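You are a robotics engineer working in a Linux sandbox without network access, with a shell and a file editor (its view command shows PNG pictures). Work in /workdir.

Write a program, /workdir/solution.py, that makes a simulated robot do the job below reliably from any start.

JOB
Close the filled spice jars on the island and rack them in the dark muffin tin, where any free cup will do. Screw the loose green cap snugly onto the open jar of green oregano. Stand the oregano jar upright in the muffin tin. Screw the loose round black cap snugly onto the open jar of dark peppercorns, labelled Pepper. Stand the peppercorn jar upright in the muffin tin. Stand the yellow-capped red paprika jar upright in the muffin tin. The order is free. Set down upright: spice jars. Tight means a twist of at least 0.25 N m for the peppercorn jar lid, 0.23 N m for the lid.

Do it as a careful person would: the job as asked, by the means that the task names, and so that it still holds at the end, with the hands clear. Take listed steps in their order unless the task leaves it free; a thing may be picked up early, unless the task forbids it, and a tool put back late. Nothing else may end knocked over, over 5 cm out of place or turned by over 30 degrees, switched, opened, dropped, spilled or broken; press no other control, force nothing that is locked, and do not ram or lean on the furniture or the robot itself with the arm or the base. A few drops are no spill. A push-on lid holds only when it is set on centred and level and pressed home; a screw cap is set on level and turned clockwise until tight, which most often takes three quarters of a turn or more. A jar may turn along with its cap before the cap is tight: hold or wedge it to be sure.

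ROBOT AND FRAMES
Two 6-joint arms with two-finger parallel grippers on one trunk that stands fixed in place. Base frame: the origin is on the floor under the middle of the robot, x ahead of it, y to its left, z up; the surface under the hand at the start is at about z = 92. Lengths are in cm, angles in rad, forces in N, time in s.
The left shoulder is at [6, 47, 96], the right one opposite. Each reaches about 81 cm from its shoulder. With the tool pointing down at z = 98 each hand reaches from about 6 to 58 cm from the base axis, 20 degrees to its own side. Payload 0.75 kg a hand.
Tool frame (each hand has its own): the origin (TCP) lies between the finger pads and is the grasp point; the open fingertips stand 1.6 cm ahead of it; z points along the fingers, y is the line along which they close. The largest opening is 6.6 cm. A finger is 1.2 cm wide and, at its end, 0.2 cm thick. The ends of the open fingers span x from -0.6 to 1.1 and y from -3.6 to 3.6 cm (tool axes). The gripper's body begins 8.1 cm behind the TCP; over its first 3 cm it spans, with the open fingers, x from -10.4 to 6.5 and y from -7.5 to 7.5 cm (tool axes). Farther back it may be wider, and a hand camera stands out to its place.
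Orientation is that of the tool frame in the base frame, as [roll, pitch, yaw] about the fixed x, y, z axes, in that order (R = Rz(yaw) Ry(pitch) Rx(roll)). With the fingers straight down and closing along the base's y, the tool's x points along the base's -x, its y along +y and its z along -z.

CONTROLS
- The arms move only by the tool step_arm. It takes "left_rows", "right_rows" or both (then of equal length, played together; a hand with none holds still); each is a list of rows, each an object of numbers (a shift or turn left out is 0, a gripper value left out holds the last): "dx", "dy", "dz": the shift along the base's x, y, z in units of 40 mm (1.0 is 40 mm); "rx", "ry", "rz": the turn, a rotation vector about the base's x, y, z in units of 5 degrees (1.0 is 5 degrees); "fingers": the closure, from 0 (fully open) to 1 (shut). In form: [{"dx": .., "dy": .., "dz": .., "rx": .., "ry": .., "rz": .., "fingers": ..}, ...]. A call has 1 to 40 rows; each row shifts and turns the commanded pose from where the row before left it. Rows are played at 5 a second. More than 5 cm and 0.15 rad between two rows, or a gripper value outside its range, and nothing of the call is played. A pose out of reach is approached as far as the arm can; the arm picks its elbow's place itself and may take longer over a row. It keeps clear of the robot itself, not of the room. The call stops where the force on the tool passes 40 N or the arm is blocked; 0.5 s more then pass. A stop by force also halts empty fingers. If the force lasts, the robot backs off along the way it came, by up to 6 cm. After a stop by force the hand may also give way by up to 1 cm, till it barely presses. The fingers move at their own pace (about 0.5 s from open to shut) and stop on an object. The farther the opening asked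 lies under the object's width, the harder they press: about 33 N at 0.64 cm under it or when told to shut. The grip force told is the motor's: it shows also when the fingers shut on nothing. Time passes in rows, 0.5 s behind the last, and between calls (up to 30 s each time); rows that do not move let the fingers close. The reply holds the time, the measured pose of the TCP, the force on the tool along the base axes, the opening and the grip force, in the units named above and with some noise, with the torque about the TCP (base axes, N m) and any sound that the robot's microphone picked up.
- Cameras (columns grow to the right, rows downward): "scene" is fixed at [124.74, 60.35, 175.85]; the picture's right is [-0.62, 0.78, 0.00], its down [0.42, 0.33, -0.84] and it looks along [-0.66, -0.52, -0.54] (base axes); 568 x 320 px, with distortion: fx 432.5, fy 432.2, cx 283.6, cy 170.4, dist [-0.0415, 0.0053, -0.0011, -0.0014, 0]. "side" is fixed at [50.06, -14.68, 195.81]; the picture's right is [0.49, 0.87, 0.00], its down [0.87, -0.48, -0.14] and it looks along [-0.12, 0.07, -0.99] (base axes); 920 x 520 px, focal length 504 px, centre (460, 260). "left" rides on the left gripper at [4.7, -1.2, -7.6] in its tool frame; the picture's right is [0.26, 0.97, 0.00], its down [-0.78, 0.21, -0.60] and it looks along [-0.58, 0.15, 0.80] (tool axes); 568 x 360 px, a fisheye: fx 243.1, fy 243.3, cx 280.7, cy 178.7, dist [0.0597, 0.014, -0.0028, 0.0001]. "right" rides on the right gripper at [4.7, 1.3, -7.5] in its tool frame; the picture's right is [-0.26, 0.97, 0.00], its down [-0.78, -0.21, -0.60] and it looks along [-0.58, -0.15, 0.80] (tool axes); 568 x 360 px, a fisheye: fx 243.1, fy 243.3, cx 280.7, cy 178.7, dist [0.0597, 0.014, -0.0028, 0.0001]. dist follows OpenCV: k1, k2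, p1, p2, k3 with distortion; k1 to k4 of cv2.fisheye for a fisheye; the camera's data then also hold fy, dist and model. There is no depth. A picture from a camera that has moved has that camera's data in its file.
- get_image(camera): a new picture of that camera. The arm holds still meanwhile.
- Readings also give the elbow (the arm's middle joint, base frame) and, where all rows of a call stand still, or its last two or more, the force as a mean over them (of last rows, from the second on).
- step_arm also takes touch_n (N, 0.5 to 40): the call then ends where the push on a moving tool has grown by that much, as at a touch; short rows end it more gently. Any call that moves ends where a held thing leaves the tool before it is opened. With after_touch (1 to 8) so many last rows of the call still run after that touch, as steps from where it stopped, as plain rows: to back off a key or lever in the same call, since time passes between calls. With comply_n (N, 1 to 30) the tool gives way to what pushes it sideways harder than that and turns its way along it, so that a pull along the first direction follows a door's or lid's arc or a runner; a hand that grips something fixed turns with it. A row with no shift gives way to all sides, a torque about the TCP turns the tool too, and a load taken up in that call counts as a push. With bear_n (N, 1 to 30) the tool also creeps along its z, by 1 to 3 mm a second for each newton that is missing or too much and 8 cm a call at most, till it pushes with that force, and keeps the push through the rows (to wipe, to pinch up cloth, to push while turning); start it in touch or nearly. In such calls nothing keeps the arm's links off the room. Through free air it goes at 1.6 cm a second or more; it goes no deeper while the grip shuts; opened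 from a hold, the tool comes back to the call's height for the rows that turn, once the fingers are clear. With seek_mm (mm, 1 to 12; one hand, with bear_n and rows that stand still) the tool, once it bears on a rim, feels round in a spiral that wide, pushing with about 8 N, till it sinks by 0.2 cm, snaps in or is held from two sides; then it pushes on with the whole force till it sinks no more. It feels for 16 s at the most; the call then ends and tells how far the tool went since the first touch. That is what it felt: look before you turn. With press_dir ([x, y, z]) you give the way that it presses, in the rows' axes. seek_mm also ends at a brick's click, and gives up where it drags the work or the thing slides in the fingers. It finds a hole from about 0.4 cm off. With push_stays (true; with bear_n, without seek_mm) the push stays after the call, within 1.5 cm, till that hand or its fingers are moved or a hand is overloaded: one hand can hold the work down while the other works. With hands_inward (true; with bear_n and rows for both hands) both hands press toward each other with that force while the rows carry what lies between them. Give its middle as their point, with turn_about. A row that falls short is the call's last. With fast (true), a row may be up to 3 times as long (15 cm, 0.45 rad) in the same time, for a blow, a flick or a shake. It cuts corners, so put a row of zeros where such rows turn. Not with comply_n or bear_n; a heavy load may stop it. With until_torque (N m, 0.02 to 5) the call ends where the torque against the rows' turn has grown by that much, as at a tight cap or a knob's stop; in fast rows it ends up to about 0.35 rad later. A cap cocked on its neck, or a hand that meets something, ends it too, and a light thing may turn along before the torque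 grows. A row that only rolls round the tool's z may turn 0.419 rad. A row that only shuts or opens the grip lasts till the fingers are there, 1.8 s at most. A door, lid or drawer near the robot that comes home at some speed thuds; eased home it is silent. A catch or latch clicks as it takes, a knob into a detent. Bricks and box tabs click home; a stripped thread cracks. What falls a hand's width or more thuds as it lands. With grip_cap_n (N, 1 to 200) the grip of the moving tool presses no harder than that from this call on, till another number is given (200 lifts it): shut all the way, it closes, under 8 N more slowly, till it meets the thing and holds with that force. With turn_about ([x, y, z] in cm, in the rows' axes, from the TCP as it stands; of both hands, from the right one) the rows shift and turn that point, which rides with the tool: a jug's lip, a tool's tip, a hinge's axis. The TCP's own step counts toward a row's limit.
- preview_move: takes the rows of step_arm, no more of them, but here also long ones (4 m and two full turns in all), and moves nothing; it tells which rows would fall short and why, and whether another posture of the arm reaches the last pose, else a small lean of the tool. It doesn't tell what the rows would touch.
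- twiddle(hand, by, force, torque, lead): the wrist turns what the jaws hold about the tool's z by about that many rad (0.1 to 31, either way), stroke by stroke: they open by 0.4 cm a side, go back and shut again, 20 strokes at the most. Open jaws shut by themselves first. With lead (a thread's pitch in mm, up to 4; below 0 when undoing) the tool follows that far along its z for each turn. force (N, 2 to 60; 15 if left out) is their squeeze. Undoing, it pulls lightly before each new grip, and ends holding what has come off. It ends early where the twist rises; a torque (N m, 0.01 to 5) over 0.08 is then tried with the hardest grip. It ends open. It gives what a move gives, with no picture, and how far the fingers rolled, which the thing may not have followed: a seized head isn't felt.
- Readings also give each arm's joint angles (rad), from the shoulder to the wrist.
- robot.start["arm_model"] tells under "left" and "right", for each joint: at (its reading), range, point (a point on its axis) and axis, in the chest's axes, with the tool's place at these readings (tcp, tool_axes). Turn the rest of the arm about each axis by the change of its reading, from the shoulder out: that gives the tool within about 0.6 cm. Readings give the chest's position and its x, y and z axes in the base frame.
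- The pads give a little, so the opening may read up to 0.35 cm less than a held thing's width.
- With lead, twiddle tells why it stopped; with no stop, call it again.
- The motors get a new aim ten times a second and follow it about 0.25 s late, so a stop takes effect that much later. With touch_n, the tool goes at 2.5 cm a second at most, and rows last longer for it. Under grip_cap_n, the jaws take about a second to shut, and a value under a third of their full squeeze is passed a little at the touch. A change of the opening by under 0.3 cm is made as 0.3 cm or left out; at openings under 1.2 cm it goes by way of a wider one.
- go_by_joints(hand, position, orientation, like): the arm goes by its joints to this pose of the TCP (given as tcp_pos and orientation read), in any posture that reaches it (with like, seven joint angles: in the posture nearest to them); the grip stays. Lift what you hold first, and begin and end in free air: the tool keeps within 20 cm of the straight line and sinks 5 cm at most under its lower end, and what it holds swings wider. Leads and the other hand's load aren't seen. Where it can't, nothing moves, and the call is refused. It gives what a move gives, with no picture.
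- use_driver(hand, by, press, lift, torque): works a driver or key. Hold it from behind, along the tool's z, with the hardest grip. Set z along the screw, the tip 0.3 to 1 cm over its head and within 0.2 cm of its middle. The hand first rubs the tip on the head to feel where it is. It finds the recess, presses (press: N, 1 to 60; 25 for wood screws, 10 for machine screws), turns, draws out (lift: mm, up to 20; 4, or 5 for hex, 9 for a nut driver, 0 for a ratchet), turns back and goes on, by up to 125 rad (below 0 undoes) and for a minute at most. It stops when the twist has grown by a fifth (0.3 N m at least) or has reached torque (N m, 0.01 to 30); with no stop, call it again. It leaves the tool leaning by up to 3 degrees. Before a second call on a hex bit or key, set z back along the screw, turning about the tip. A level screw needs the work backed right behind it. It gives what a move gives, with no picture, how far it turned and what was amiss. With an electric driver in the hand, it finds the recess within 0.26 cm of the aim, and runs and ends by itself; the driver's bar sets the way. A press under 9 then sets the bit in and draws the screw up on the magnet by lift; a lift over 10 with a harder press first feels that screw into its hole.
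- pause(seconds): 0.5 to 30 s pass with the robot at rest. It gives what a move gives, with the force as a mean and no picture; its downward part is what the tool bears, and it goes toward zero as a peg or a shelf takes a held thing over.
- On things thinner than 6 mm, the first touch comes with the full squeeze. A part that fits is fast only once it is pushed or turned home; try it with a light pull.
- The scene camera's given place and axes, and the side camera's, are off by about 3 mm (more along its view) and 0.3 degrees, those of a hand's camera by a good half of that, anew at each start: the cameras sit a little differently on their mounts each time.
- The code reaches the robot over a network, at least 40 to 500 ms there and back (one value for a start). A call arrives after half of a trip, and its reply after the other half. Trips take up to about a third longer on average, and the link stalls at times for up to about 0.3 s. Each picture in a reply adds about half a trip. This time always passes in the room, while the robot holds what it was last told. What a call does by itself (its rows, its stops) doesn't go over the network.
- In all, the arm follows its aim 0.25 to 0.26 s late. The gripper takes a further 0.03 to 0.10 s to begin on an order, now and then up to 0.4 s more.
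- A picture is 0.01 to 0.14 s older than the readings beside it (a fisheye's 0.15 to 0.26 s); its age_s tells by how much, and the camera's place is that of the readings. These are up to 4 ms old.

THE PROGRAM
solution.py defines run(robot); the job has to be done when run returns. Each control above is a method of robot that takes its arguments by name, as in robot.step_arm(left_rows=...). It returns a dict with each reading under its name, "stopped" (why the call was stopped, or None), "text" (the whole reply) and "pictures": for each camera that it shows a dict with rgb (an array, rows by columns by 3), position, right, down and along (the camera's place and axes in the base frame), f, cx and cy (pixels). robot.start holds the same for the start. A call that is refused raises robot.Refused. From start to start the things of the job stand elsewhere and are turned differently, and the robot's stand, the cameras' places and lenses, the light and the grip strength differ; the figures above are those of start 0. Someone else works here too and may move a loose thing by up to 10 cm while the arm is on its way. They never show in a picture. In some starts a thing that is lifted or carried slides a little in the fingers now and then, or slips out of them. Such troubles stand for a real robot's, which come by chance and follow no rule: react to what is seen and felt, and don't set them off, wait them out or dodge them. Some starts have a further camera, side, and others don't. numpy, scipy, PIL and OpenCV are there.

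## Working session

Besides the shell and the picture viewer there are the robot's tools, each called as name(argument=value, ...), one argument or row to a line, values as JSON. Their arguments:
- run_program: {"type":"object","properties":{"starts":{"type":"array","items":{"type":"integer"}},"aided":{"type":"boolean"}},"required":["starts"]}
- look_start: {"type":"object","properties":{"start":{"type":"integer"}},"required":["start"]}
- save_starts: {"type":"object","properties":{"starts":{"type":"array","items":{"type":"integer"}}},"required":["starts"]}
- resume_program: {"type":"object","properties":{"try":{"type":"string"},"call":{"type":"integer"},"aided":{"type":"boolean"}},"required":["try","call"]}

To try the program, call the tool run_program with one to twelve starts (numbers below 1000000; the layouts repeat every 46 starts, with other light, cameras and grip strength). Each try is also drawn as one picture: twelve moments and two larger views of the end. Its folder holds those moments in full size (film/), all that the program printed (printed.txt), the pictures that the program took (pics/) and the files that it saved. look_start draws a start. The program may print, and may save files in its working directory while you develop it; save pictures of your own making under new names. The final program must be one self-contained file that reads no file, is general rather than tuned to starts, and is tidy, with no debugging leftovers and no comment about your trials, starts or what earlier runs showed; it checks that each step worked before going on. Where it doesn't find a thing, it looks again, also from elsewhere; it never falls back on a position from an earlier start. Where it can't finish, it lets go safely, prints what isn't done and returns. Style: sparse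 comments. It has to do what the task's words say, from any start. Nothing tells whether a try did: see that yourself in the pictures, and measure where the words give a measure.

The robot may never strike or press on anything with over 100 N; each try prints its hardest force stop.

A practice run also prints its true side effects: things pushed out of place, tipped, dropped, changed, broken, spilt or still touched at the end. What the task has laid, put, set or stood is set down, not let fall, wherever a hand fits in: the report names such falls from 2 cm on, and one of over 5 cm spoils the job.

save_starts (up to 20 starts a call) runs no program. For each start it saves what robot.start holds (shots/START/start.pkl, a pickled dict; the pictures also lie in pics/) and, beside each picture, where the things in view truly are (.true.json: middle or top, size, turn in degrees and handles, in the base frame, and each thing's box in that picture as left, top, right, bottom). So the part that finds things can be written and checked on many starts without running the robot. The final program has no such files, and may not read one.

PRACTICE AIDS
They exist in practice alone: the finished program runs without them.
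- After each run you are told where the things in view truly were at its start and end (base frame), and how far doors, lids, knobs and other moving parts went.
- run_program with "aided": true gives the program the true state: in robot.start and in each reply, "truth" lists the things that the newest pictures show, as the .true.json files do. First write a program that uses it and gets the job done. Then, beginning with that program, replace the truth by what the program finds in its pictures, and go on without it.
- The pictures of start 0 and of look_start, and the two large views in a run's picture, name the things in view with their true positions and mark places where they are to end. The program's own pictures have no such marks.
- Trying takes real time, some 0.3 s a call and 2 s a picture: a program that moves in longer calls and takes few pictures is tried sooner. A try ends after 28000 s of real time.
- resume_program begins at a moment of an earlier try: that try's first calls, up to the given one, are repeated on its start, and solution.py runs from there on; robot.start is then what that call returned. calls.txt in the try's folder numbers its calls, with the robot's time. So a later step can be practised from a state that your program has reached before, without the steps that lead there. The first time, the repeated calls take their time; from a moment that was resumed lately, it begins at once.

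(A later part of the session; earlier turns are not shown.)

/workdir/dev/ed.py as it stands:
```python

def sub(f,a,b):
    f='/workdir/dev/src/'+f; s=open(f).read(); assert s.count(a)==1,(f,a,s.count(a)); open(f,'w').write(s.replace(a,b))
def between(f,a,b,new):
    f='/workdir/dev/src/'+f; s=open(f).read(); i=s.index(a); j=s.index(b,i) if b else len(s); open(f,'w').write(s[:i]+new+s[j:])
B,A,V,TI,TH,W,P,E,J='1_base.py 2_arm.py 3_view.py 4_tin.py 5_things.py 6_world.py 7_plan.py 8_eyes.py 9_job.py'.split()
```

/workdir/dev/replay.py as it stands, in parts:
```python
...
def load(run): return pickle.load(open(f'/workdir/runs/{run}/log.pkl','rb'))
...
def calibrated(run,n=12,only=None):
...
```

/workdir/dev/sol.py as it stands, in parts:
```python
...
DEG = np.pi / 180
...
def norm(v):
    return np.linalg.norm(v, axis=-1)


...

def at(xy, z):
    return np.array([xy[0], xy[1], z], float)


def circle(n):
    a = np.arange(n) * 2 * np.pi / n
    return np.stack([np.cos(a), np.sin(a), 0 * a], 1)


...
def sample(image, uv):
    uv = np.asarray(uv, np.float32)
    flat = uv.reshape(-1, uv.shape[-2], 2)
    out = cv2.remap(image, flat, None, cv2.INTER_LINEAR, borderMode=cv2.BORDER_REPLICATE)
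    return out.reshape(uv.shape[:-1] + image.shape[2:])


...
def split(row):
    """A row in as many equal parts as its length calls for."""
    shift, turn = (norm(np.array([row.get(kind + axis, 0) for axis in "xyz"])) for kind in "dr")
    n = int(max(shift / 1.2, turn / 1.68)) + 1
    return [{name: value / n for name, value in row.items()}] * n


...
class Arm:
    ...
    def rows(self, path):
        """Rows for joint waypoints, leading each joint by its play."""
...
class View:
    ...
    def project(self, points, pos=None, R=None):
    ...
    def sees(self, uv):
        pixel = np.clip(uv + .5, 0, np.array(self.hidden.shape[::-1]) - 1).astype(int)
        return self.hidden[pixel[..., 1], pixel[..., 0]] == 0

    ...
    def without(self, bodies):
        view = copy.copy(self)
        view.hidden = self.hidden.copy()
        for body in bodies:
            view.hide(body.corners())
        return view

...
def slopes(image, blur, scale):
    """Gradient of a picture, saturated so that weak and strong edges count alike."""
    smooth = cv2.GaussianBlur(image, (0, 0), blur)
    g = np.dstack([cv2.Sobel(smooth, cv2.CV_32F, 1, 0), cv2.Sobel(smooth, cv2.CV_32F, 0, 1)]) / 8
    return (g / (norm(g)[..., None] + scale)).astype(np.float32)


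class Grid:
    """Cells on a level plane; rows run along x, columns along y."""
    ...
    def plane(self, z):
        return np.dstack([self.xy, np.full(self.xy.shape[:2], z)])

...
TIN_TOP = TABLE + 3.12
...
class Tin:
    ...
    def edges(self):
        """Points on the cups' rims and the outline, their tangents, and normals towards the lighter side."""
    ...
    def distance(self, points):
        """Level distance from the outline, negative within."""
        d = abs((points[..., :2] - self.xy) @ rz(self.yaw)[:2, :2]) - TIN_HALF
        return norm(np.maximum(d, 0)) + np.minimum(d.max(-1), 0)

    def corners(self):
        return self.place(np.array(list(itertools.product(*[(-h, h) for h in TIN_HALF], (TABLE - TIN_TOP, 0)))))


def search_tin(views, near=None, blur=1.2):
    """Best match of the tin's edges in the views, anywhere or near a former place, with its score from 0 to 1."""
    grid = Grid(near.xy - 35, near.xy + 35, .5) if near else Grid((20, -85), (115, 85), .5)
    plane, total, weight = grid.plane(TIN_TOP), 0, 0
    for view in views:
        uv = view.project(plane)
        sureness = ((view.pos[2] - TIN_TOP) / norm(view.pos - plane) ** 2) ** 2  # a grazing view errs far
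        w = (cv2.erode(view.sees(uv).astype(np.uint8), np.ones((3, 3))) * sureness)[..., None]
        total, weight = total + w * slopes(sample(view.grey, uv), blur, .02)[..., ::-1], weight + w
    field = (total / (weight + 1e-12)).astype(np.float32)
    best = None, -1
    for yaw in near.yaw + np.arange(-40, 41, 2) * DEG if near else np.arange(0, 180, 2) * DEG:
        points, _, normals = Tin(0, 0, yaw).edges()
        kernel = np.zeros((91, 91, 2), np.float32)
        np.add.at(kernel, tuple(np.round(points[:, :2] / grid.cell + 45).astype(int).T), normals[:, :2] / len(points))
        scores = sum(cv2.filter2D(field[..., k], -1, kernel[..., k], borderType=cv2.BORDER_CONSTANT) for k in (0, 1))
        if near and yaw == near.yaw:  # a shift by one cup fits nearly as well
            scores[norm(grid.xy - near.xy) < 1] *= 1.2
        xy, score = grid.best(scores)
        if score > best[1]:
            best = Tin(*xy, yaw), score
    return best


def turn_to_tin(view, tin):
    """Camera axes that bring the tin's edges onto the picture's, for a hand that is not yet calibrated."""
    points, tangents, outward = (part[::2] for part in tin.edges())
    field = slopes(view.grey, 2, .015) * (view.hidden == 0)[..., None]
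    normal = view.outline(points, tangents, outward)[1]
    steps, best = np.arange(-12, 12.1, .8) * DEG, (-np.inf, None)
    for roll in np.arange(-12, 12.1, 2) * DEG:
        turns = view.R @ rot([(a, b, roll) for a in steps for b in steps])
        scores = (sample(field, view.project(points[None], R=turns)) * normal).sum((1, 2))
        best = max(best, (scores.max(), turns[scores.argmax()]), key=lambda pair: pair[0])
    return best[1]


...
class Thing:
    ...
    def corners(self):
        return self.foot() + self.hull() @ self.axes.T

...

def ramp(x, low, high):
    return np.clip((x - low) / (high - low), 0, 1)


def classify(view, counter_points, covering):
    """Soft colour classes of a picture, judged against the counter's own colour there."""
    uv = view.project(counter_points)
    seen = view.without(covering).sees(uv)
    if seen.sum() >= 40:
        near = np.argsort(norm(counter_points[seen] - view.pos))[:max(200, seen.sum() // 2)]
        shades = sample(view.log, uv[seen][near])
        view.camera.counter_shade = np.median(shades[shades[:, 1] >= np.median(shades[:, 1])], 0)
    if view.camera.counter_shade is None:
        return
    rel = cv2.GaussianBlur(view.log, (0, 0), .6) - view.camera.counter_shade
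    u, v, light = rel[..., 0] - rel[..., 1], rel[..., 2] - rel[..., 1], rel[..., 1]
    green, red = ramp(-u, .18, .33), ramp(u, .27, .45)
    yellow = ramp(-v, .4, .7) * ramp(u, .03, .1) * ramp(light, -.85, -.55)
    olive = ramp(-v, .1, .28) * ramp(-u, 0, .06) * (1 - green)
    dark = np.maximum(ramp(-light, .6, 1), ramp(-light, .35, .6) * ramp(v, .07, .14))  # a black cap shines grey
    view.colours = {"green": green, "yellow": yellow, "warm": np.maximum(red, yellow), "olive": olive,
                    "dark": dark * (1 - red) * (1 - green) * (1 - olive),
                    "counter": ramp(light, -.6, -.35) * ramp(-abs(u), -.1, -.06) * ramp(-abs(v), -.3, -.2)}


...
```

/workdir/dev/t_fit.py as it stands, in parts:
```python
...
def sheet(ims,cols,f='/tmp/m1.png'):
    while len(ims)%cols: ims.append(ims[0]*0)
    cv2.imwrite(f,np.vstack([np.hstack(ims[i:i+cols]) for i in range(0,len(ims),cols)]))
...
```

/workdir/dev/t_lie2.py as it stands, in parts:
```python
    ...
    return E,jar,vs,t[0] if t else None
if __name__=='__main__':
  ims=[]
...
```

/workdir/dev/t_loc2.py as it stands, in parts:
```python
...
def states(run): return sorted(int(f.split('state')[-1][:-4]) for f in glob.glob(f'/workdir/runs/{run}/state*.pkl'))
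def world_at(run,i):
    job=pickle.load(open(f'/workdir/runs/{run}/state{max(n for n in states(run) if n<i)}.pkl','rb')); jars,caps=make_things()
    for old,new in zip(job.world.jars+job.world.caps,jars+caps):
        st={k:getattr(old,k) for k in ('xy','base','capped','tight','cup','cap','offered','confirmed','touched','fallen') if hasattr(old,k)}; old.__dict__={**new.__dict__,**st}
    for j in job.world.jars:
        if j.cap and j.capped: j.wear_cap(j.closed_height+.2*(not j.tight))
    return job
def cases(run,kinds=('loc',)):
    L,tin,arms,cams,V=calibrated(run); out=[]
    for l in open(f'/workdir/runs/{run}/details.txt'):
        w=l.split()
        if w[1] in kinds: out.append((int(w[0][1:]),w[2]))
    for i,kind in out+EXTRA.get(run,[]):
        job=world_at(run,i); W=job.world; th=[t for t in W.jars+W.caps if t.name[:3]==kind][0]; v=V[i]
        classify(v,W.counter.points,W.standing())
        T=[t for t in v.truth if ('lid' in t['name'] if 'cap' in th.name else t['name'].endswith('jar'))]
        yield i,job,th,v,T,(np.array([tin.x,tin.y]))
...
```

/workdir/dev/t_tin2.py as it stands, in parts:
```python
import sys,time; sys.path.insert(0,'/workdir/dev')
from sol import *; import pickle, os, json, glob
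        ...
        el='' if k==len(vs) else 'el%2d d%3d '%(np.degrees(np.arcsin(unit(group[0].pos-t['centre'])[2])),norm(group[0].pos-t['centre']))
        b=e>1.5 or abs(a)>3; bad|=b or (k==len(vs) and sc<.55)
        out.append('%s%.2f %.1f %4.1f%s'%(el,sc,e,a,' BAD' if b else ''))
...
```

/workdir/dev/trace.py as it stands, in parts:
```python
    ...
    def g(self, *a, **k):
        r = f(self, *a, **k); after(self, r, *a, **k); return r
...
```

```bash
cd /workdir/runs; echo 247; awk '{n=substr($1,2)+0} n>=194 && n<=405' 040_start247/details.txt | cut -c1-130;  awk '{n=substr($1,2)+0} n>=529' 040_start247/details.txt | grep -e spot -e place -e stands| cut -c1-130
```

```text
247
#197 loc pep d23 shift 0.75 err None 
#200 loc pep d16 shift 0.02 err None 
#203 loc pep d13 shift 0.05 err None 
#206 grasp pep 4.4
#209 load pep moved 0.00 fit 0.54 foot [36.7 14.  94.1] t0 None o4.40
#211 load pep moved 0.00 fit 0.54 foot [37.  14.2 94.3] t0 None o4.40
#213 load pep moved 0.00 fit 0.54 foot [37.8 14.7 94. ] t1 None o4.40
#215 load pep moved 0.00 fit 0.54 foot [39.9 15.5 95.9] t1 None o4.40
#216 tin 1 0.9
#218 load pep moved 0.00 fit 0.54 foot [42.9 16.4 96.2] t1 None o4.40
#219 tin 1 1.0
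#221 load pep moved 0.00 fit 0.42 foot [47.6 17.6 93.4] t1 None o4.40
#222 tin 1 1.0
#224 load pep moved 0.00 fit 0.42 foot [50.  18.3 93.7] t1 None o4.40
#225 tin 1 0.9
#227 load pep moved 0.00 fit 0.42 foot [52.2 18.7 95.7] t1 None o4.40
#228 tin 1 0.9
#230 load pep moved 0.00 fit 0.42 foot [54.7 19.8 96.7] t0 None o4.40
#232 load pep moved 0.00 fit 0.42 foot [57.6 20.5 96.4] t1 None o4.40
#234 load pep moved 0.00 fit 0.33 foot [60.7 21.5 96.5] t0 None o4.39
#235 tin 1 7.3
#238 load pep moved 0.00 fit 0.33 foot [59.5 21.5 94.3] t0 None o4.39
#240 load pep moved 0.00 fit 0.33 foot [56.4 21.  93.7] t1 None o4.39
#242 load pep moved 0.00 fit 0.33 foot [54.1 20.5 94.2] t1 None o4.39
#244 load pep moved 0.00 fit 0.33 foot [51.7 19.6 94.1] t0 None o4.39
#245 tin 1 15.7
#248 load pep moved 0.00 fit 0.33 foot [51.4 19.5 96.4] t1 None o4.39
#250 load pep moved 0.00 fit 0.33 foot [49.5 17.3 97.1] t1 None o4.39
#252 load pep moved 0.00 fit 0.33 foot [47.5 15.2 96.8] t1 None o4.39
#254 load pep moved 0.00 fit 0.33 foot [46.  13.7 96.9] t1 None o4.39
#255 tin 1 0.2
#257 load pep moved 0.00 fit 0.33 foot [44.6 12.4 96.2] t0 None o4.39
#258 tin 1 0.3
#260 load pep moved 0.00 fit 0.33 foot [44.2 12.1 94.8] t0 None o4.39
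#261 tin 1 0.3
#263 load pep moved 0.00 fit 0.33 foot [44.  11.9 94.4] t0 None o4.39
#264 tin 1 0.2
#266 load pep moved 0.00 fit 0.33 foot [44.1 11.9 93.9] t0 None o4.39
#270 load pep moved 0.00 fit 0.33 foot [44.  11.7 91.8] t0 None o4.40
#289 tin 5 0.9
#289 spot ore 0.36 [42.35 30.57]
#289 place ore 0.36 [42.35 30.57] None
#289 spot gre 0.35 [39.6  21.36]
#289 spot pep 0.27 [44.02 12.18]
#289 place pep 0.27 [44.02 12.18] None
#292 loc pep d22 shift 0.93 err None 
#295 loc pep d17 shift 0.20 err None 
#298 loc pep d13 shift 0.38 err None 
#303 grasp pep 4.22
#306 load pep moved 0.00 fit 0.43 foot [44.9 11.2 94.4] t0 None o4.22
#307 tin 1 0.7
#309 load pep moved 0.00 fit 0.43 foot [44.9 10.9 95.8] t0 None o4.22
#310 tin 1 0.6
#312 load pep moved 0.00 fit 0.43 foot [45.2 11.7 96. ] t0 None o4.22
#313 tin 1 0.7
#315 load pep moved 0.00 fit 0.43 foot [45.5 11.9 97. ] t0 None o4.22
#316 tin 1 0.7
#318 load pep moved 0.00 fit 0.43 foot [46.3 12.9 97.3] t0 None o4.22
#319 tin 1 0.6
#321 load pep moved 0.00 fit 0.43 foot [47.5 14.4 96.8] t0 None o4.21
#323 load pep moved 0.00 fit 0.43 foot [49.4 16.6 96.5] t0 None o4.21
#325 load pep moved 0.00 fit 0.43 foot [51.4 18.7 97.2] t0 None o4.21
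#327 load pep moved 0.00 fit 0.43 foot [52.6 20.  97. ] t0 None o4.21
#328 tin 1 0.6
#333 load pep moved 0.00 fit 0.28 foot [52.5 19.5 94.9] t0 None o4.20
#335 load pep moved 1.66 fit 0.45 foot [52.4 19.6 96.5] t6 None o4.20
#337 load pep moved 0.00 fit 0.45 foot [51.8 19.9 96.3] t4 None o4.20
#339 load pep moved 0.00 fit 0.45 foot [51.6 19.9 96.9] t3 None o4.20
#341 load pep moved 0.00 fit 0.45 foot [52.4 19.6 96.8] t0 None o4.20
#342 tin 1 1.1
#349 load pep moved 0.00 fit 0.45 foot [51.8 20.1 94.1] t0 None o4.19
#351 load pep moved 0.00 fit 0.45 foot [51.9 20.  94.1] t1 None o4.19
#354 load pep moved 0.00 fit 0.45 foot [51.8 20.  94.1] t0 None o4.19
#357 load pep moved 0.00 fit 0.45 foot [51.5 20.  96.5] t0 None o4.19
#359 load pep moved 0.00 fit 0.35 foot [48.9 19.2 96.8] t0 None o4.19
#361 load pep moved 0.00 fit 0.35 foot [45.7 17.7 96.9] t0 None o4.19
#363 load pep moved 0.00 fit 0.35 foot [43.5 16.9 96.7] t0 None o4.19
#364 tin 1 1.5
#366 load pep moved 0.00 fit 0.35 foot [42.2 15.8 95.4] t0 None o4.19
#367 tin 1 1.5
#369 load pep moved 0.00 fit 0.35 foot [41.8 15.2 94.3] t0 None o4.19
#370 tin 1 1.5
#372 load pep moved 0.00 fit 0.35 foot [41.8 14.5 93.6] t0 None o4.19
#373 tin 1 1.5
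#375 load pep moved 0.00 fit 0.35 foot [42.  14.  93.7] t0 None o4.19
#378 load pep moved 0.00 fit 0.35 foot [42.1 13.7 93.6] t1 None o4.18
#403 tin 7 1.7
#403 spot ore 0.29 [39.97 29.7 ]
#403 place ore 0.29 [39.97 29.7 ] None
#403 spot gre 0.64 [39.69 21.43]
#403 spot pep 0.17 [82.9 45.5]
#403 place pep 0.17 [82.9 45.5] None
#582 stands ore True 0.64 [-0.2   0.08] None
#598 spot pep 0.13 [85.18 40.26]
#598 place pep 0.13 [85.18 40.26] None
#619 spot pep 0.17 [82.9 45.5]
#619 place pep 0.17 [82.9 45.5] None
#634 spot pep 0.07 [81.14 35.81]
#634 place pep 0.14 [ 55.9  -77.48] 60
#662 spot pep 0.17 [82.9 45.5]
#662 place pep 0.17 [82.9 45.5] None
```

View /workdir/runs/040_start247/film.png

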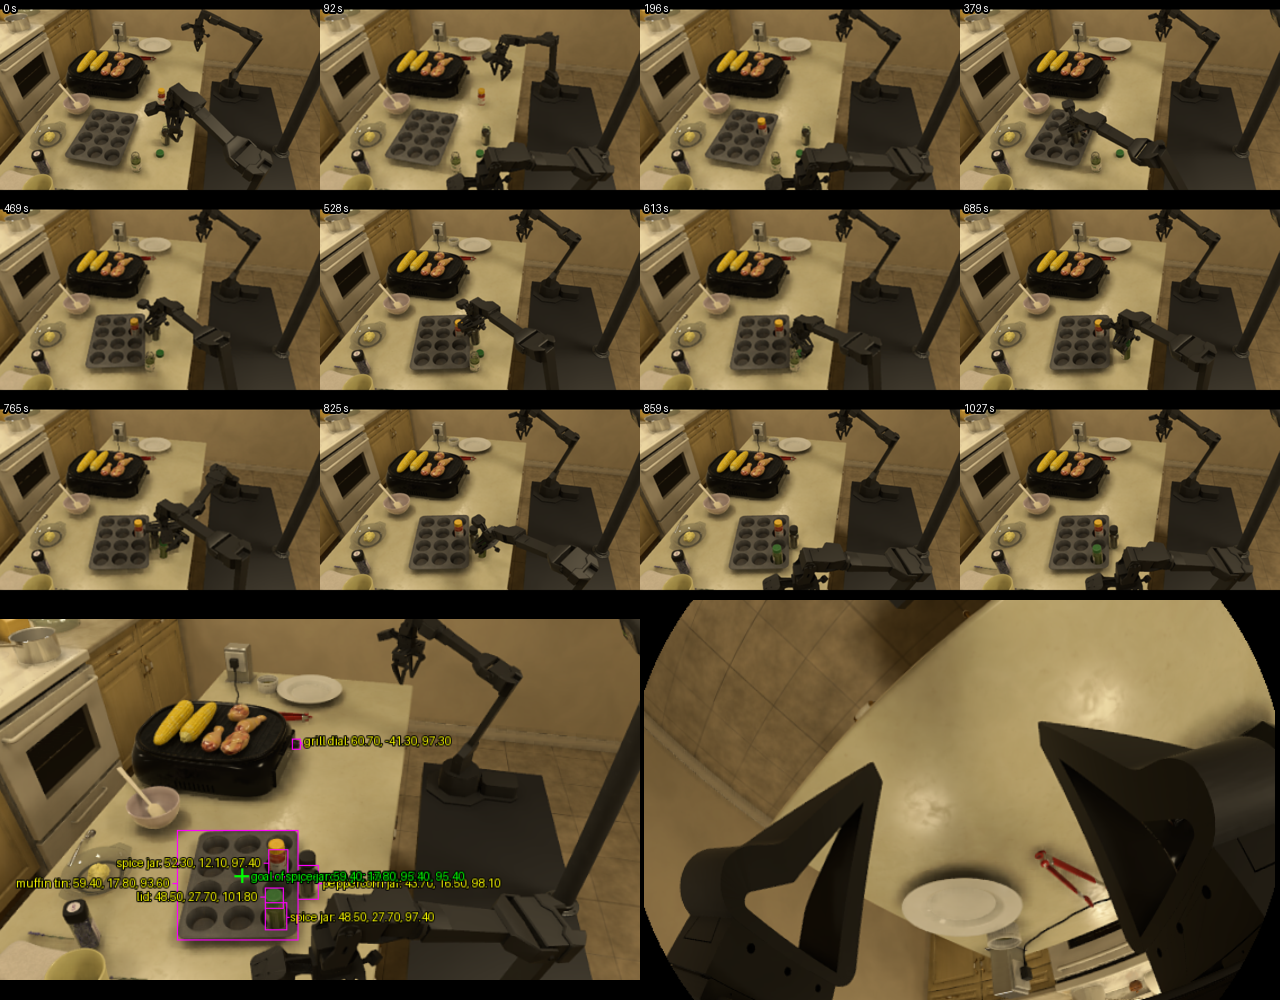

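```bash
cd /workdir/dev; cat src/[1-9]_*.py > sol.py; cat > /tmp/t24.py <<'EOF'
import sys; sys.path.insert(0,'/workdir/dev')
from t_loc2 import *
ims=[]
for a in sys.argv[1:]:
    run,i=a.split(':'); i=int(i); L,tin,arms,cams,V=calibrated(run,only={i}); v=V[i]; job=world_at(run,i); W=job.world
    bare=v.without([j for j in W.jars if j.racked]); t,sc=search_tin([bare],W.tin)
    uv=v.project(W.tin.edges()[0]); c=uv.mean(0); k=4
    im=v.rgb[...,::-1].copy(); im[bare.hidden>0]=im[bare.hidden>0]*.7+np.array([70,0,0])
    M=np.array([[k,0,284-k*c[0]],[0,k,180-k*c[1]]]); im=cv2.warpAffine(im,M,(568,360),flags=cv2.INTER_CUBIC)
    for T,col in((W.tin,(0,255,0)),(t,(0,0,255))):
        for x,y in v.project(T.edges()[0])*k+M[:,2]: cv2.circle(im,(int(x),int(y)),1,col,-1)
    cv2.putText(im,'%s sc %.2f seen %.2f'%(a[4:],sc,bare.sees(uv).mean()),(5,14),0,.5,(0,0,255),1); ims.append(im); del L,V
sheet(ims,3)
EOF
rm -f /tmp/m1.png; (ulimit -v 2500000; timeout 500 python3 /tmp/t24.py 040_start247:235 040_start242:484 040_start246:93 040_start248:278 040_start248:347 040_start212:76)
```

```text
(no output)
```

View /tmp/m1.png

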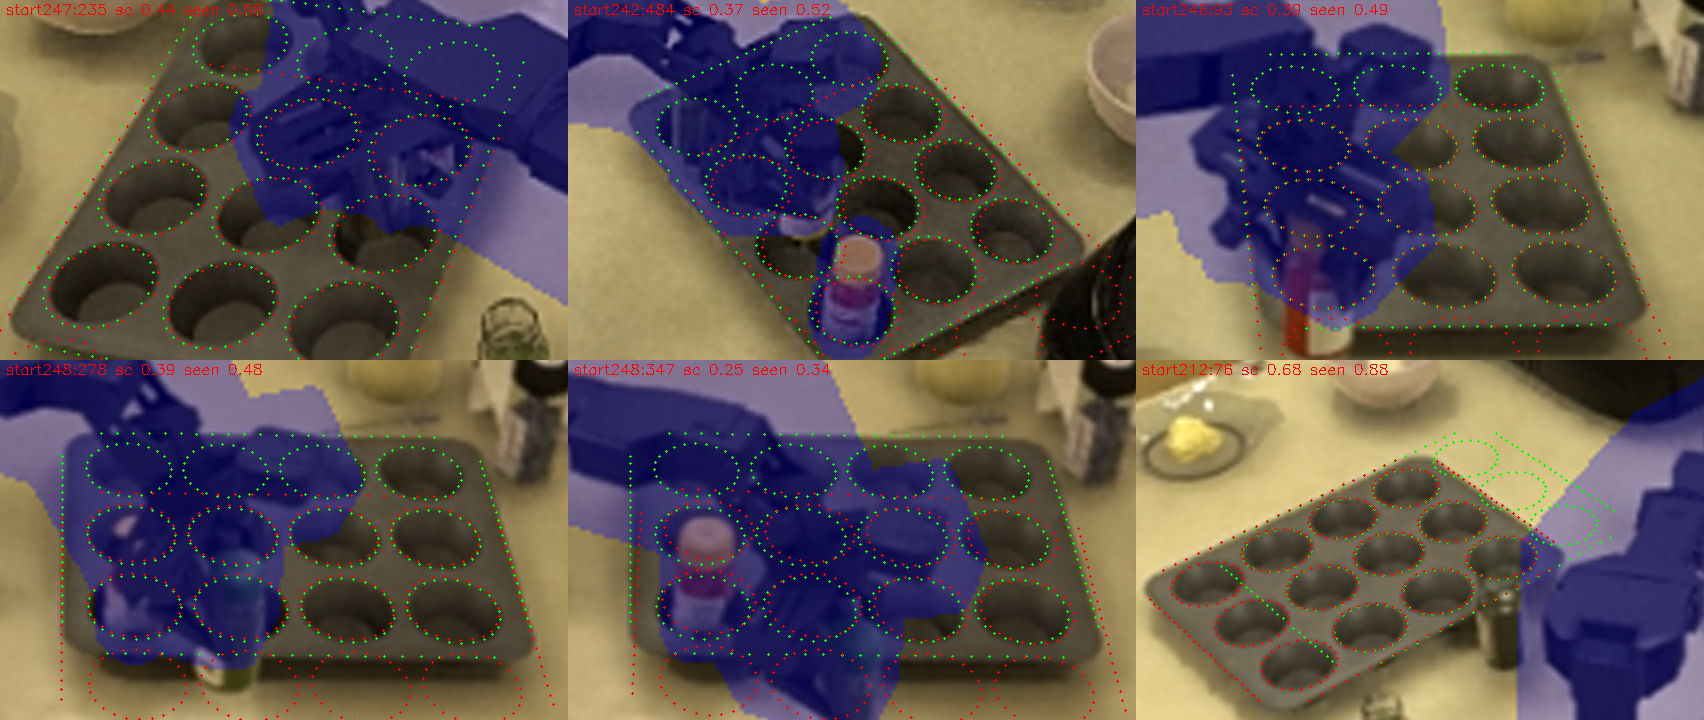

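```bash
cd /workdir/dev; cat > t_tinset.py <<'EOF'
# collects fixed views with the true tin into /tmp/tinset.pkl
from t_loc2 import *
out=[]; seen=set()
for f in sorted(glob.glob('/workdir/runs/0[34]*/cal.pkl'),reverse=True):
    run=f.split('/')[-2]; s=run.split('start')[-1]
    if s in seen or run<'033' or run=='040_start212': continue
    seen.add(s)
    ks=[int(w[0][1:]) for w in map(str.split,open(f'/workdir/runs/{run}/details.txt')) if w[1]=='tin' and int(w[2])<=2]
    if run=='040_start247': ks=[k for k in ks if k<=235]
    L,tin,arms,cams,V=calibrated(run,only=set(ks)); rows=[]
    for k in ks:
        if k<=min(states(run)) or k not in V: continue
        job=world_at(run,k); v=V[k].without([j for j in job.world.jars if j.racked]); share=v.sees(v.project(tin.edges()[0])).mean()
        rows.append((share,k,v))
    rows.sort(key=lambda r:r[0])
    for share,k,v in rows[:8:2]+rows[len(rows)//2:][:1]:
        v.log=v.rgb=v.state=v.truth=v.camera=None; v.grey=v.grey.astype(np.float16); out.append((run,k,share,v,tin))
    del L,V
pickle.dump(out,open('/tmp/tinset.pkl','wb')); print(len(out),np.percentile([o[2] for o in out],[0,10,25,50,75]))
EOF
(ulimit -v 2500000; timeout 560 python3 t_tinset.py)
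```

```text
245 [0.   0.31 0.55 0.8  0.85]
```

```bash
cd /workdir/dev; cat > t_tinscore.py <<'EOF'
from replay import *
S=pickle.load(open('/tmp/tinset.pkl','rb'))
for o in S: o[3].grey=o[3].grey.astype(np.float32)
def maps(view,near,blur,scale,cell=.5,outline=1):
    grid=Grid(near.xy-35,near.xy+35,cell); plane=grid.plane(TIN_TOP); uv=view.project(plane)
    w=cv2.erode(view.sees(uv).astype(np.uint8),np.ones((3,3))).astype(np.float32); g=sample(view.grey,uv)
    field=(w[...,None]*slopes(g,blur,scale)[...,::-1]).astype(np.float32); h=int(22.5/cell); out=[]
    for yaw in near.yaw+np.array([0,-4,-2,2,4,-20,20])*DEG:
        points,_,normals=Tin(0,0,yaw).edges(); kernel=np.zeros((2*h+1,2*h+1,3),np.float32); wt=np.r_[np.ones(288),np.full(88,outline)]
        np.add.at(kernel,tuple(np.round(points[:,:2]/cell+h).astype(int).T),np.c_[normals[:,:2],np.ones(len(points))]*wt[:,None]/wt.sum())
        f=lambda a,k: cv2.filter2D(a,-1,kernel[...,k],borderType=cv2.BORDER_CONSTANT)
        out.append((f(field[...,0],0)+f(field[...,1],1),f(w,2)))
    return norm(grid.xy-near.xy),np.array(out)
if __name__=='__main__':
  T=[o for o in S if .2<o[2]<.75]; print(len(T))
  for blur,scale,ol in ((1.2,.02,1),(.8,.02,1),(.6,.02,1),(.8,.05,1),(.6,.05,1),(1.2,.05,1),(.8,.02,.3),(.8,.02,2)):
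    M=[maps(o[3],o[4],blur,scale,outline=ol) for o in T]; line=''
    mean=np.array([(m[0,0]/(m[0,1]+1e-6))[d<1].max() for d,m in M])
    for c in (0,.3,.45,.6):
        mg=[]
        for d,m in M:
            s=m[:,0]-c*m[:,1]; mg.append(s[0][d<1].max()-s[:,d>3].max())
        mg=np.array(mg); line+=' | c%.2f %s n%d'%(c,np.percentile(mg,[0,10,50]).round(3).tolist(),(mg<0).sum())
    print(blur,scale,ol,'mean',np.percentile(mean,[0,10,50]),line,flush=True)
EOF
(ulimit -v 2500000; timeout 560 python3 t_tinscore.py)
```

```text
88
1.2 0.02 1 mean [0.54 0.63 0.74]  | c0.00 [-0.108, -0.051, 0.052] n21 | c0.30 [-0.056, -0.003, 0.073] n10 | c0.45 [-0.029, 0.013, 0.072] n4 | c0.60 [-0.031, 0.014, 0.05] n3
0.8 0.02 1 mean [0.56 0.65 0.76]  | c0.00 [-0.105, -0.051, 0.047] n20 | c0.30 [-0.053, -0.0, 0.078] n9 | c0.45 [-0.028, 0.017, 0.074] n4 | c0.60 [-0.021, 0.015, 0.055] n3
0.6 0.02 1 mean [0.57 0.66 0.76]  | c0.00 [-0.102, -0.048, 0.053] n18 | c0.30 [-0.05, -0.001, 0.079] n10 | c0.45 [-0.026, 0.02, 0.076] n4 | c0.60 [-0.015, 0.017, 0.062] n2
0.8 0.05 1 mean [0.47 0.55 0.63]  | c0.00 [-0.077, -0.037, 0.046] n17 | c0.30 [-0.026, 0.006, 0.065] n4 | c0.45 [-0.002, 0.02, 0.066] n1 | c0.60 [-0.06, -0.02, 0.014] n27
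0.6 0.05 1 mean [0.49 0.56 0.65]  | c0.00 [-0.074, -0.035, 0.053] n17 | c0.30 [-0.025, 0.009, 0.068] n3 | c0.45 [-0.001, 0.02, 0.065] n1 | c0.60 [-0.052, -0.014, 0.021] n23
1.2 0.05 1 mean [0.44 0.52 0.61]  | c0.00 [-0.079, -0.039, 0.043] n18 | c0.30 [-0.026, 0.007, 0.06] n5 | c0.45 [-0.006, 0.016, 0.054] n2 | c0.60 [-0.076, -0.039, 0.003] n41
0.8 0.02 0.3 mean [0.62 0.74 0.8 ]  | c0.00 [-0.1, -0.042, 0.036] n23 | c0.30 [-0.041, 0.009, 0.067] n6 | c0.45 [-0.011, 0.021, 0.066] n1 | c0.60 [0.004, 0.021, 0.062] n0
0.8 0.02 2 mean [0.46 0.56 0.71]  | c0.00 [-0.109, -0.055, 0.049] n20 | c0.30 [-0.066, -0.019, 0.07] n11 | c0.45 [-0.046, -0.004, 0.071] n10 | c0.60 [-0.072, -0.011, 0.041] n16
```

```bash
cd /workdir/dev; cat > t_tinscore2.py <<'EOF'
from replay import *
S=pickle.load(open('/tmp/tinset.pkl','rb'))
for o in S: o[3].grey=o[3].grey.astype(np.float32)
def maps(view,near,blur,scale,outline,lo,hi,cell=.5):
    grid=Grid(near.xy-35,near.xy+35,cell); plane=grid.plane(TIN_TOP); uv=view.project(plane)
    w=cv2.erode(view.sees(uv).astype(np.uint8),np.ones((3,3))).astype(np.float32); g=sample(view.grey,uv)
    bright=(w*ramp(g-np.percentile(g[w>0],80),lo,hi)).astype(np.float32)
    field=(w[...,None]*slopes(g,blur,scale)[...,::-1]).astype(np.float32); h=int(22.5/cell); out=[]
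    for yaw in near.yaw+np.array([0,-4,-2,2,4,-20,20])*DEG:
        points,_,normals=Tin(0,0,yaw).edges(); kernel=np.zeros((2*h+1,2*h+1,4),np.float32); wt=np.r_[np.ones(288),np.full(88,outline)]
        np.add.at(kernel,tuple(np.round(points[:,:2]/cell+h).astype(int).T),np.c_[normals[:,:2],np.ones(len(points)),np.arange(376)<288]*wt[:,None]/wt.sum())
        f=lambda a,k: cv2.filter2D(a,-1,kernel[...,k],borderType=cv2.BORDER_CONSTANT)
        out.append((f(field[...,0],0)+f(field[...,1],1),f(w,2),f(bright,3)))
    return norm(grid.xy-near.xy),np.array(out)
T=[o for o in S if .2<o[2]<.75]; print(len(T))
for blur,scale,ol,lo,hi in ((.8,.02,1,-.6,-.3),(.8,.02,.3,-.6,-.3),(.8,.02,.3,-.8,-.4),(.8,.02,0,-.6,-.3),(1.2,.02,.3,-.6,-.3),(.8,.035,.3,-.6,-.3)):
    M=[maps(o[3],o[4],blur,scale,ol,lo,hi) for o in T]
    print(blur,scale,ol,lo,hi,'bright on tin',np.percentile([(m[0,2]/(m[0,1]+1e-6))[d<.4].max() for d,m in M],[50,90,100]))
    for k in (0,1):
      line=''
      for c in (.3,.4,.5,.6):
        mg=[]
        for d,m in M:
            s=m[:,0]-c*m[:,1]-k*m[:,2]; mg.append(s[0][d<1].max()-s[:,d>3].max())
        mg=np.array(mg); line+=' | c%.1f %s n%d'%(c,np.percentile(mg,[0,10,50]).round(3).tolist(),(mg<0).sum())
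      print('  k',k,line,flush=True)
EOF
(ulimit -v 2500000; timeout 560 python3 t_tinscore2.py)
```

```text
88
0.8 0.02 1 -0.6 -0.3 bright on tin [0.   0.   0.02]
  k 0  | c0.3 [-0.053, -0.0, 0.078] n9 | c0.4 [-0.036, 0.013, 0.073] n5 | c0.5 [-0.02, 0.017, 0.074] n1 | c0.6 [-0.021, 0.015, 0.055] n3
  k 1  | c0.3 [-0.013, 0.048, 0.115] n1 | c0.4 [-0.007, 0.046, 0.117] n1 | c0.5 [-0.002, 0.041, 0.099] n1 | c0.6 [-0.026, 0.025, 0.06] n3
0.8 0.02 0.3 -0.6 -0.3 bright on tin [0.   0.   0.03]
  k 0  | c0.3 [-0.041, 0.009, 0.067] n6 | c0.4 [-0.021, 0.017, 0.066] n2 | c0.5 [-0.001, 0.026, 0.067] n1 | c0.6 [0.004, 0.021, 0.062] n0
  k 1  | c0.3 [0.012, 0.055, 0.113] n0 | c0.4 [0.015, 0.049, 0.1] n0 | c0.5 [0.011, 0.041, 0.087] n0 | c0.6 [0.001, 0.03, 0.067] n0
0.8 0.02 0.3 -0.8 -0.4 bright on tin [0.05 0.12 0.23]
  k 0  | c0.3 [-0.041, 0.009, 0.067] n6 | c0.4 [-0.021, 0.017, 0.066] n2 | c0.5 [-0.001, 0.026, 0.067] n1 | c0.6 [0.004, 0.021, 0.062] n0
  k 1  | c0.3 [0.02, 0.055, 0.113] n0 | c0.4 [0.017, 0.046, 0.1] n0 | c0.5 [0.008, 0.035, 0.08] n0 | c0.6 [-0.009, 0.015, 0.046] n3
0.8 0.02 0 -0.6 -0.3 bright on tin [0.   0.01 0.04]
  k 0  | c0.3 [-0.034, 0.01, 0.063] n4 | c0.4 [-0.012, 0.02, 0.062] n1 | c0.5 [0.003, 0.027, 0.058] n0 | c0.6 [0.002, 0.018, 0.046] n0
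  k 1  | c0.3 [0.005, 0.048, 0.101] n0 | c0.4 [0.004, 0.043, 0.093] n0 | c0.5 [0.003, 0.032, 0.078] n0 | c0.6 [0.003, 0.022, 0.059] n0
1.2 0.02 0.3 -0.6 -0.3 bright on tin [0.   0.   0.03]
  k 0  | c0.3 [-0.043, 0.006, 0.064] n6 | c0.4 [-0.023, 0.016, 0.063] n2 | c0.5 [-0.003, 0.021, 0.064] n1 | c0.6 [-0.002, 0.018, 0.057] n2
  k 1  | c0.3 [0.011, 0.055, 0.109] n0 | c0.4 [0.016, 0.047, 0.095] n0 | c0.5 [0.012, 0.036, 0.083] n0 | c0.6 [-0.005, 0.027, 0.063] n1
0.8 0.035 0.3 -0.6 -0.3 bright on tin [0.   0.   0.03]
  k 0  | c0.3 [-0.026, 0.015, 0.063] n2 | c0.4 [-0.006, 0.024, 0.065] n1 | c0.5 [0.009, 0.026, 0.064] n0 | c0.6 [-0.013, 0.018, 0.047] n3
  k 1  | c0.3 [0.015, 0.052, 0.101] n0 | c0.4 [0.013, 0.043, 0.091] n0 | c0.5 [0.008, 0.032, 0.071] n0 | c0.6 [-0.01, 0.018, 0.049] n3
```

```bash
cd /workdir/dev; python3 - <<'EOF'
import sys; sys.path.insert(0,'/workdir/dev')
from ed import *
between(TI,'def search_tin(views, near=None, blur=1.2):','def turn_to_tin(','''def search_tin(views, near=None, blur=1, doubt=.35):
    """Best match of the tin in the views, anywhere or near a former place, with its score: about 0.45 in full view.

    Edges speak for a place; rims that are in sight but not there speak against it, by the doubt, as does bright counter.
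    """
    grid = Grid(near.xy - 35, near.xy + 35, .5) if near else Grid((20, -85), (115, 85), .5)
    plane, total, weight = grid.plane(TIN_TOP), 0, 0
    for view in views:
        uv = view.project(plane)
        grey, seen = sample(view.grey, uv), cv2.erode(view.sees(uv).astype(np.uint8), np.ones((3, 3))) > 0
        bright = ramp(grey - np.percentile(grey[seen], 85), -.6, -.3) if seen.any() else grey
        sureness = ((view.pos[2] - TIN_TOP) / norm(view.pos - plane) ** 2) ** 2  # a grazing view errs far
        w = (seen * sureness)[..., None]
        total, weight = total + w * np.dstack([slopes(grey, blur, .02)[..., ::-1], seen, bright]), weight + w
    field = (total / (weight + 1e-12)).astype(np.float32)
    best = None, -np.inf
    for yaw in near.yaw + np.arange(-40, 41, 2) * DEG if near else np.arange(0, 180, 2) * DEG:
        points, _, normals = Tin(0, 0, yaw).edges()
        rim = Tin(0, 0, yaw).distance(points) < -.5
        share = np.where(rim, 1, .3)  # the outline's near side often looks darker than the top
        terms = np.c_[normals[:, :2], np.full(len(rim), -doubt), -1. * rim] * share[:, None] / share.sum()
        kernel = np.zeros((91, 91, 4), np.float32)
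        np.add.at(kernel, tuple(np.round(points[:, :2] / grid.cell + 45).astype(int).T), terms)
        scores = sum(cv2.filter2D(field[..., k], -1, kernel[..., k], borderType=cv2.BORDER_CONSTANT) for k in range(4))
        if near and yaw == near.yaw:  # a shift by one cup fits nearly as well
            scores[norm(grid.xy - near.xy) < 1] += .04
        xy, score = grid.best(scores)
        if score > best[1]:
            best = Tin(*xy, yaw), score
    return best


''')
between(TH,'def ramp(x, low, high):','def classify(','')
sub(B,'def at(xy, z):','''def ramp(x, low, high):
    return np.clip((x - low) / (high - low), 0, 1)


def at(xy, z):''')
EOF
cat src/[1-9]_*.py > sol.py; cat > /tmp/t25.py <<'EOF'
import sys; sys.path.insert(0,'/workdir/dev')
from replay import *
S=pickle.load(open('/tmp/tinset.pkl','rb')); rng=np.random.default_rng(0); rows=[]
t0=time.time()
for run,k,share,v,tin in S:
    v.grey=v.grey.astype(np.float32); t,sc=search_tin([v],tin); d=norm(t.corners()-tin.corners()).max()
    a=rng.uniform(0,7); r=rng.uniform(3,10); old=Tin(tin.x+r*np.cos(a),tin.y+r*np.sin(a),tin.yaw+rng.uniform(-.3,.3)*rng.integers(2))
    t2,sc2=search_tin([v],old); d2=norm(t2.corners()-tin.corners()).max()
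    rows.append((share,sc,d,sc2,d2))
    if d>1.6 and sc>.05 or d2>2.5 and share>.15: print(run,k,np.array(rows[-1]),round(norm(t2.corners()-old.corners()).max(),1))
R=np.array(rows); print((time.time()-t0)/len(R)/2)
for lo,hi in((0,.1),(.1,.25),(.25,.5),(.5,.75),(.75,1.1)):
    m=(R[:,0]>=lo)&(R[:,0]<hi); print(lo,hi,m.sum(),np.percentile(R[m,1],[0,50,100]),np.percentile(R[m,3],[0,50,100]))
EOF
(ulimit -v 2500000; timeout 560 python3 /tmp/t25.py)
```

```text
0.2872287686990232
0 0.1 4 [0.04 0.05 0.06] [0.02 0.04 0.05]
0.1 0.25 14 [0.07 0.09 0.12] [0.03 0.05 0.09]
0.25 0.5 34 [0.12 0.17 0.25] [0.08 0.13 0.21]
0.5 0.75 49 [0.18 0.31 0.4 ] [0.14 0.27 0.35]
0.75 1.1 144 [0.31 0.39 0.52] [0.27 0.35 0.47]
```

```bash
cd /workdir/dev; sed -i 's/(k==len(vs) and sc<.55)/(sc<.3)/' t_tin2.py; (ulimit -v 2500000; timeout 560 python3 t_tin2.py 0 | cut -c1-150)
```

```text
2 | el36 d110 0.41 0.9  1.0 | el13 d157 0.30 2.0  1.0 BAD | 0.37 0.9  1.0
3 | el35 d 97 0.16 0.7  1.0 | el68 d113 0.47 0.3  1.0 | 0.47 0.3  1.0
5 | el43 d118 0.43 1.1  0.0 | el49 d180 0.21 0.1  0.0 | 0.36 1.1  0.0
12 | el42 d 88 0.40 0.9  0.0 | el29 d101 0.34 0.7  0.0 | 0.27 0.6  0.0
20 | el33 d102 0.19 0.9 -1.0 | el74 d119 0.50 0.1 -1.0 | 0.45 0.1 -1.0
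22 | el28 d198 0.09 2.1  3.0 BAD | el82 d106 0.54 0.3  1.0 | 0.53 0.3  1.0
23 | el51 d 89 0.42 0.5  1.0 | el37 d230 0.41 1.8  1.0 BAD | 0.37 0.9 -1.0
26 | el48 d 79 0.44 0.5  0.0 | el17 d102 0.24 1.3  0.0 | 0.39 0.3  0.0
27 | el48 d174 0.45 1.6  0.0 BAD | el68 d112 0.50 0.1  0.0 | 0.41 0.1  0.0
29 | el62 d 99 0.42 0.7  0.0 | el26 d101 0.07 0.7  2.0 | 0.39 0.7  0.0
33 | el49 d 84 0.44 0.9  1.0 | el49 d184 0.25 0.4 -1.0 | 0.43 0.7  1.0
35 | el51 d153 0.14 1.0  0.0 | el75 d118 0.53 0.3  0.0 | 0.51 0.3  0.0
39 | el49 d124 0.47 0.8  0.0 | el17 d154 0.10 0.9  0.0 | 0.46 0.8  0.0
47 | el47 d117 0.43 0.6 -1.0 | el21 d123 0.03 0.6 -3.0 BAD | 0.42 0.6 -1.0
49 | el36 d 97 0.19 0.7  1.0 | el70 d112 0.49 0.4  1.0 | 0.47 0.4  1.0
51 | el43 d109 0.44 0.4  0.0 | el44 d138 0.15 0.6 -2.0 | 0.43 0.4  0.0
52 | el48 d 85 0.37 0.7  0.0 | el37 d219 0.44 1.6  0.0 BAD | 0.37 0.7  0.0
301 | el43 d114 0.16 4.0 89.0 BAD | el79 d107 0.52 0.2 -1.0 | 0.47 0.2  1.0
302 | el34 d 99 0.27 0.3  0.0 | el77 d103 0.49 0.2  0.0 | 0.47 0.2  0.0
304 | el43 d119 0.18 1.8  0.0 BAD | el76 d117 0.53 0.5  0.0 | 0.48 0.7  0.0
305 | el41 d136 0.09 1.4  0.0 | el78 d107 0.53 0.4  0.0 | 0.52 0.4  0.0
311 | el34 d123 0.43 1.5  0.0 BAD | el80 d111 0.54 0.2  0.0 | 0.42 0.5  0.0
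315 | el40 d199 0.24 0.8  2.0 | el72 d119 0.51 0.4  0.0 | 0.49 0.2  0.0
317 | el45 d124 0.44 0.5  0.0 | el14 d153 0.21 0.7  0.0 | 0.41 0.0  0.0
318 | el41 d114 0.43 0.2  0.0 | el18 d140 0.21 0.9  0.0 | 0.40 0.2  0.0
324 | el29 d250 0.03 0.5  1.0 | el68 d115 0.51 0.5  1.0 | 0.51 0.5  1.0
325 | el37 d 97 0.29 0.8 -1.0 | el65 d113 0.47 0.7  1.0 | 0.45 0.4  1.0
327 | el38 d113 0.44 1.1  0.0 | el40 d178 0.12 0.9 -2.0 | 0.40 1.1  0.0
339 | el52 d105 0.45 0.5  0.0 | el25 d105 0.13 0.5  0.0 | 0.38 0.2  0.0
342 | el33 d102 0.30 0.6 -1.0 | el77 d120 0.50 0.4  1.0 | 0.46 0.1 -1.0
347 | el40 d114 0.13 4.5 87.0 BAD | el69 d116 0.45 0.3  1.0 | 0.44 0.3  1.0
348 | el37 d141 0.04 2.9 -12.0 BAD | el78 d142 0.52 0.2  0.0 | 0.52 0.2  0.0
350 | el35 d114 0.09 0.5  0.0 | el85 d109 0.46 0.5  0.0 | 0.44 0.5  0.0
351 | el45 d115 0.44 0.9  0.0 | el19 d101 0.24 1.5  2.0 BAD | 0.22 0.4  0.0
114
```

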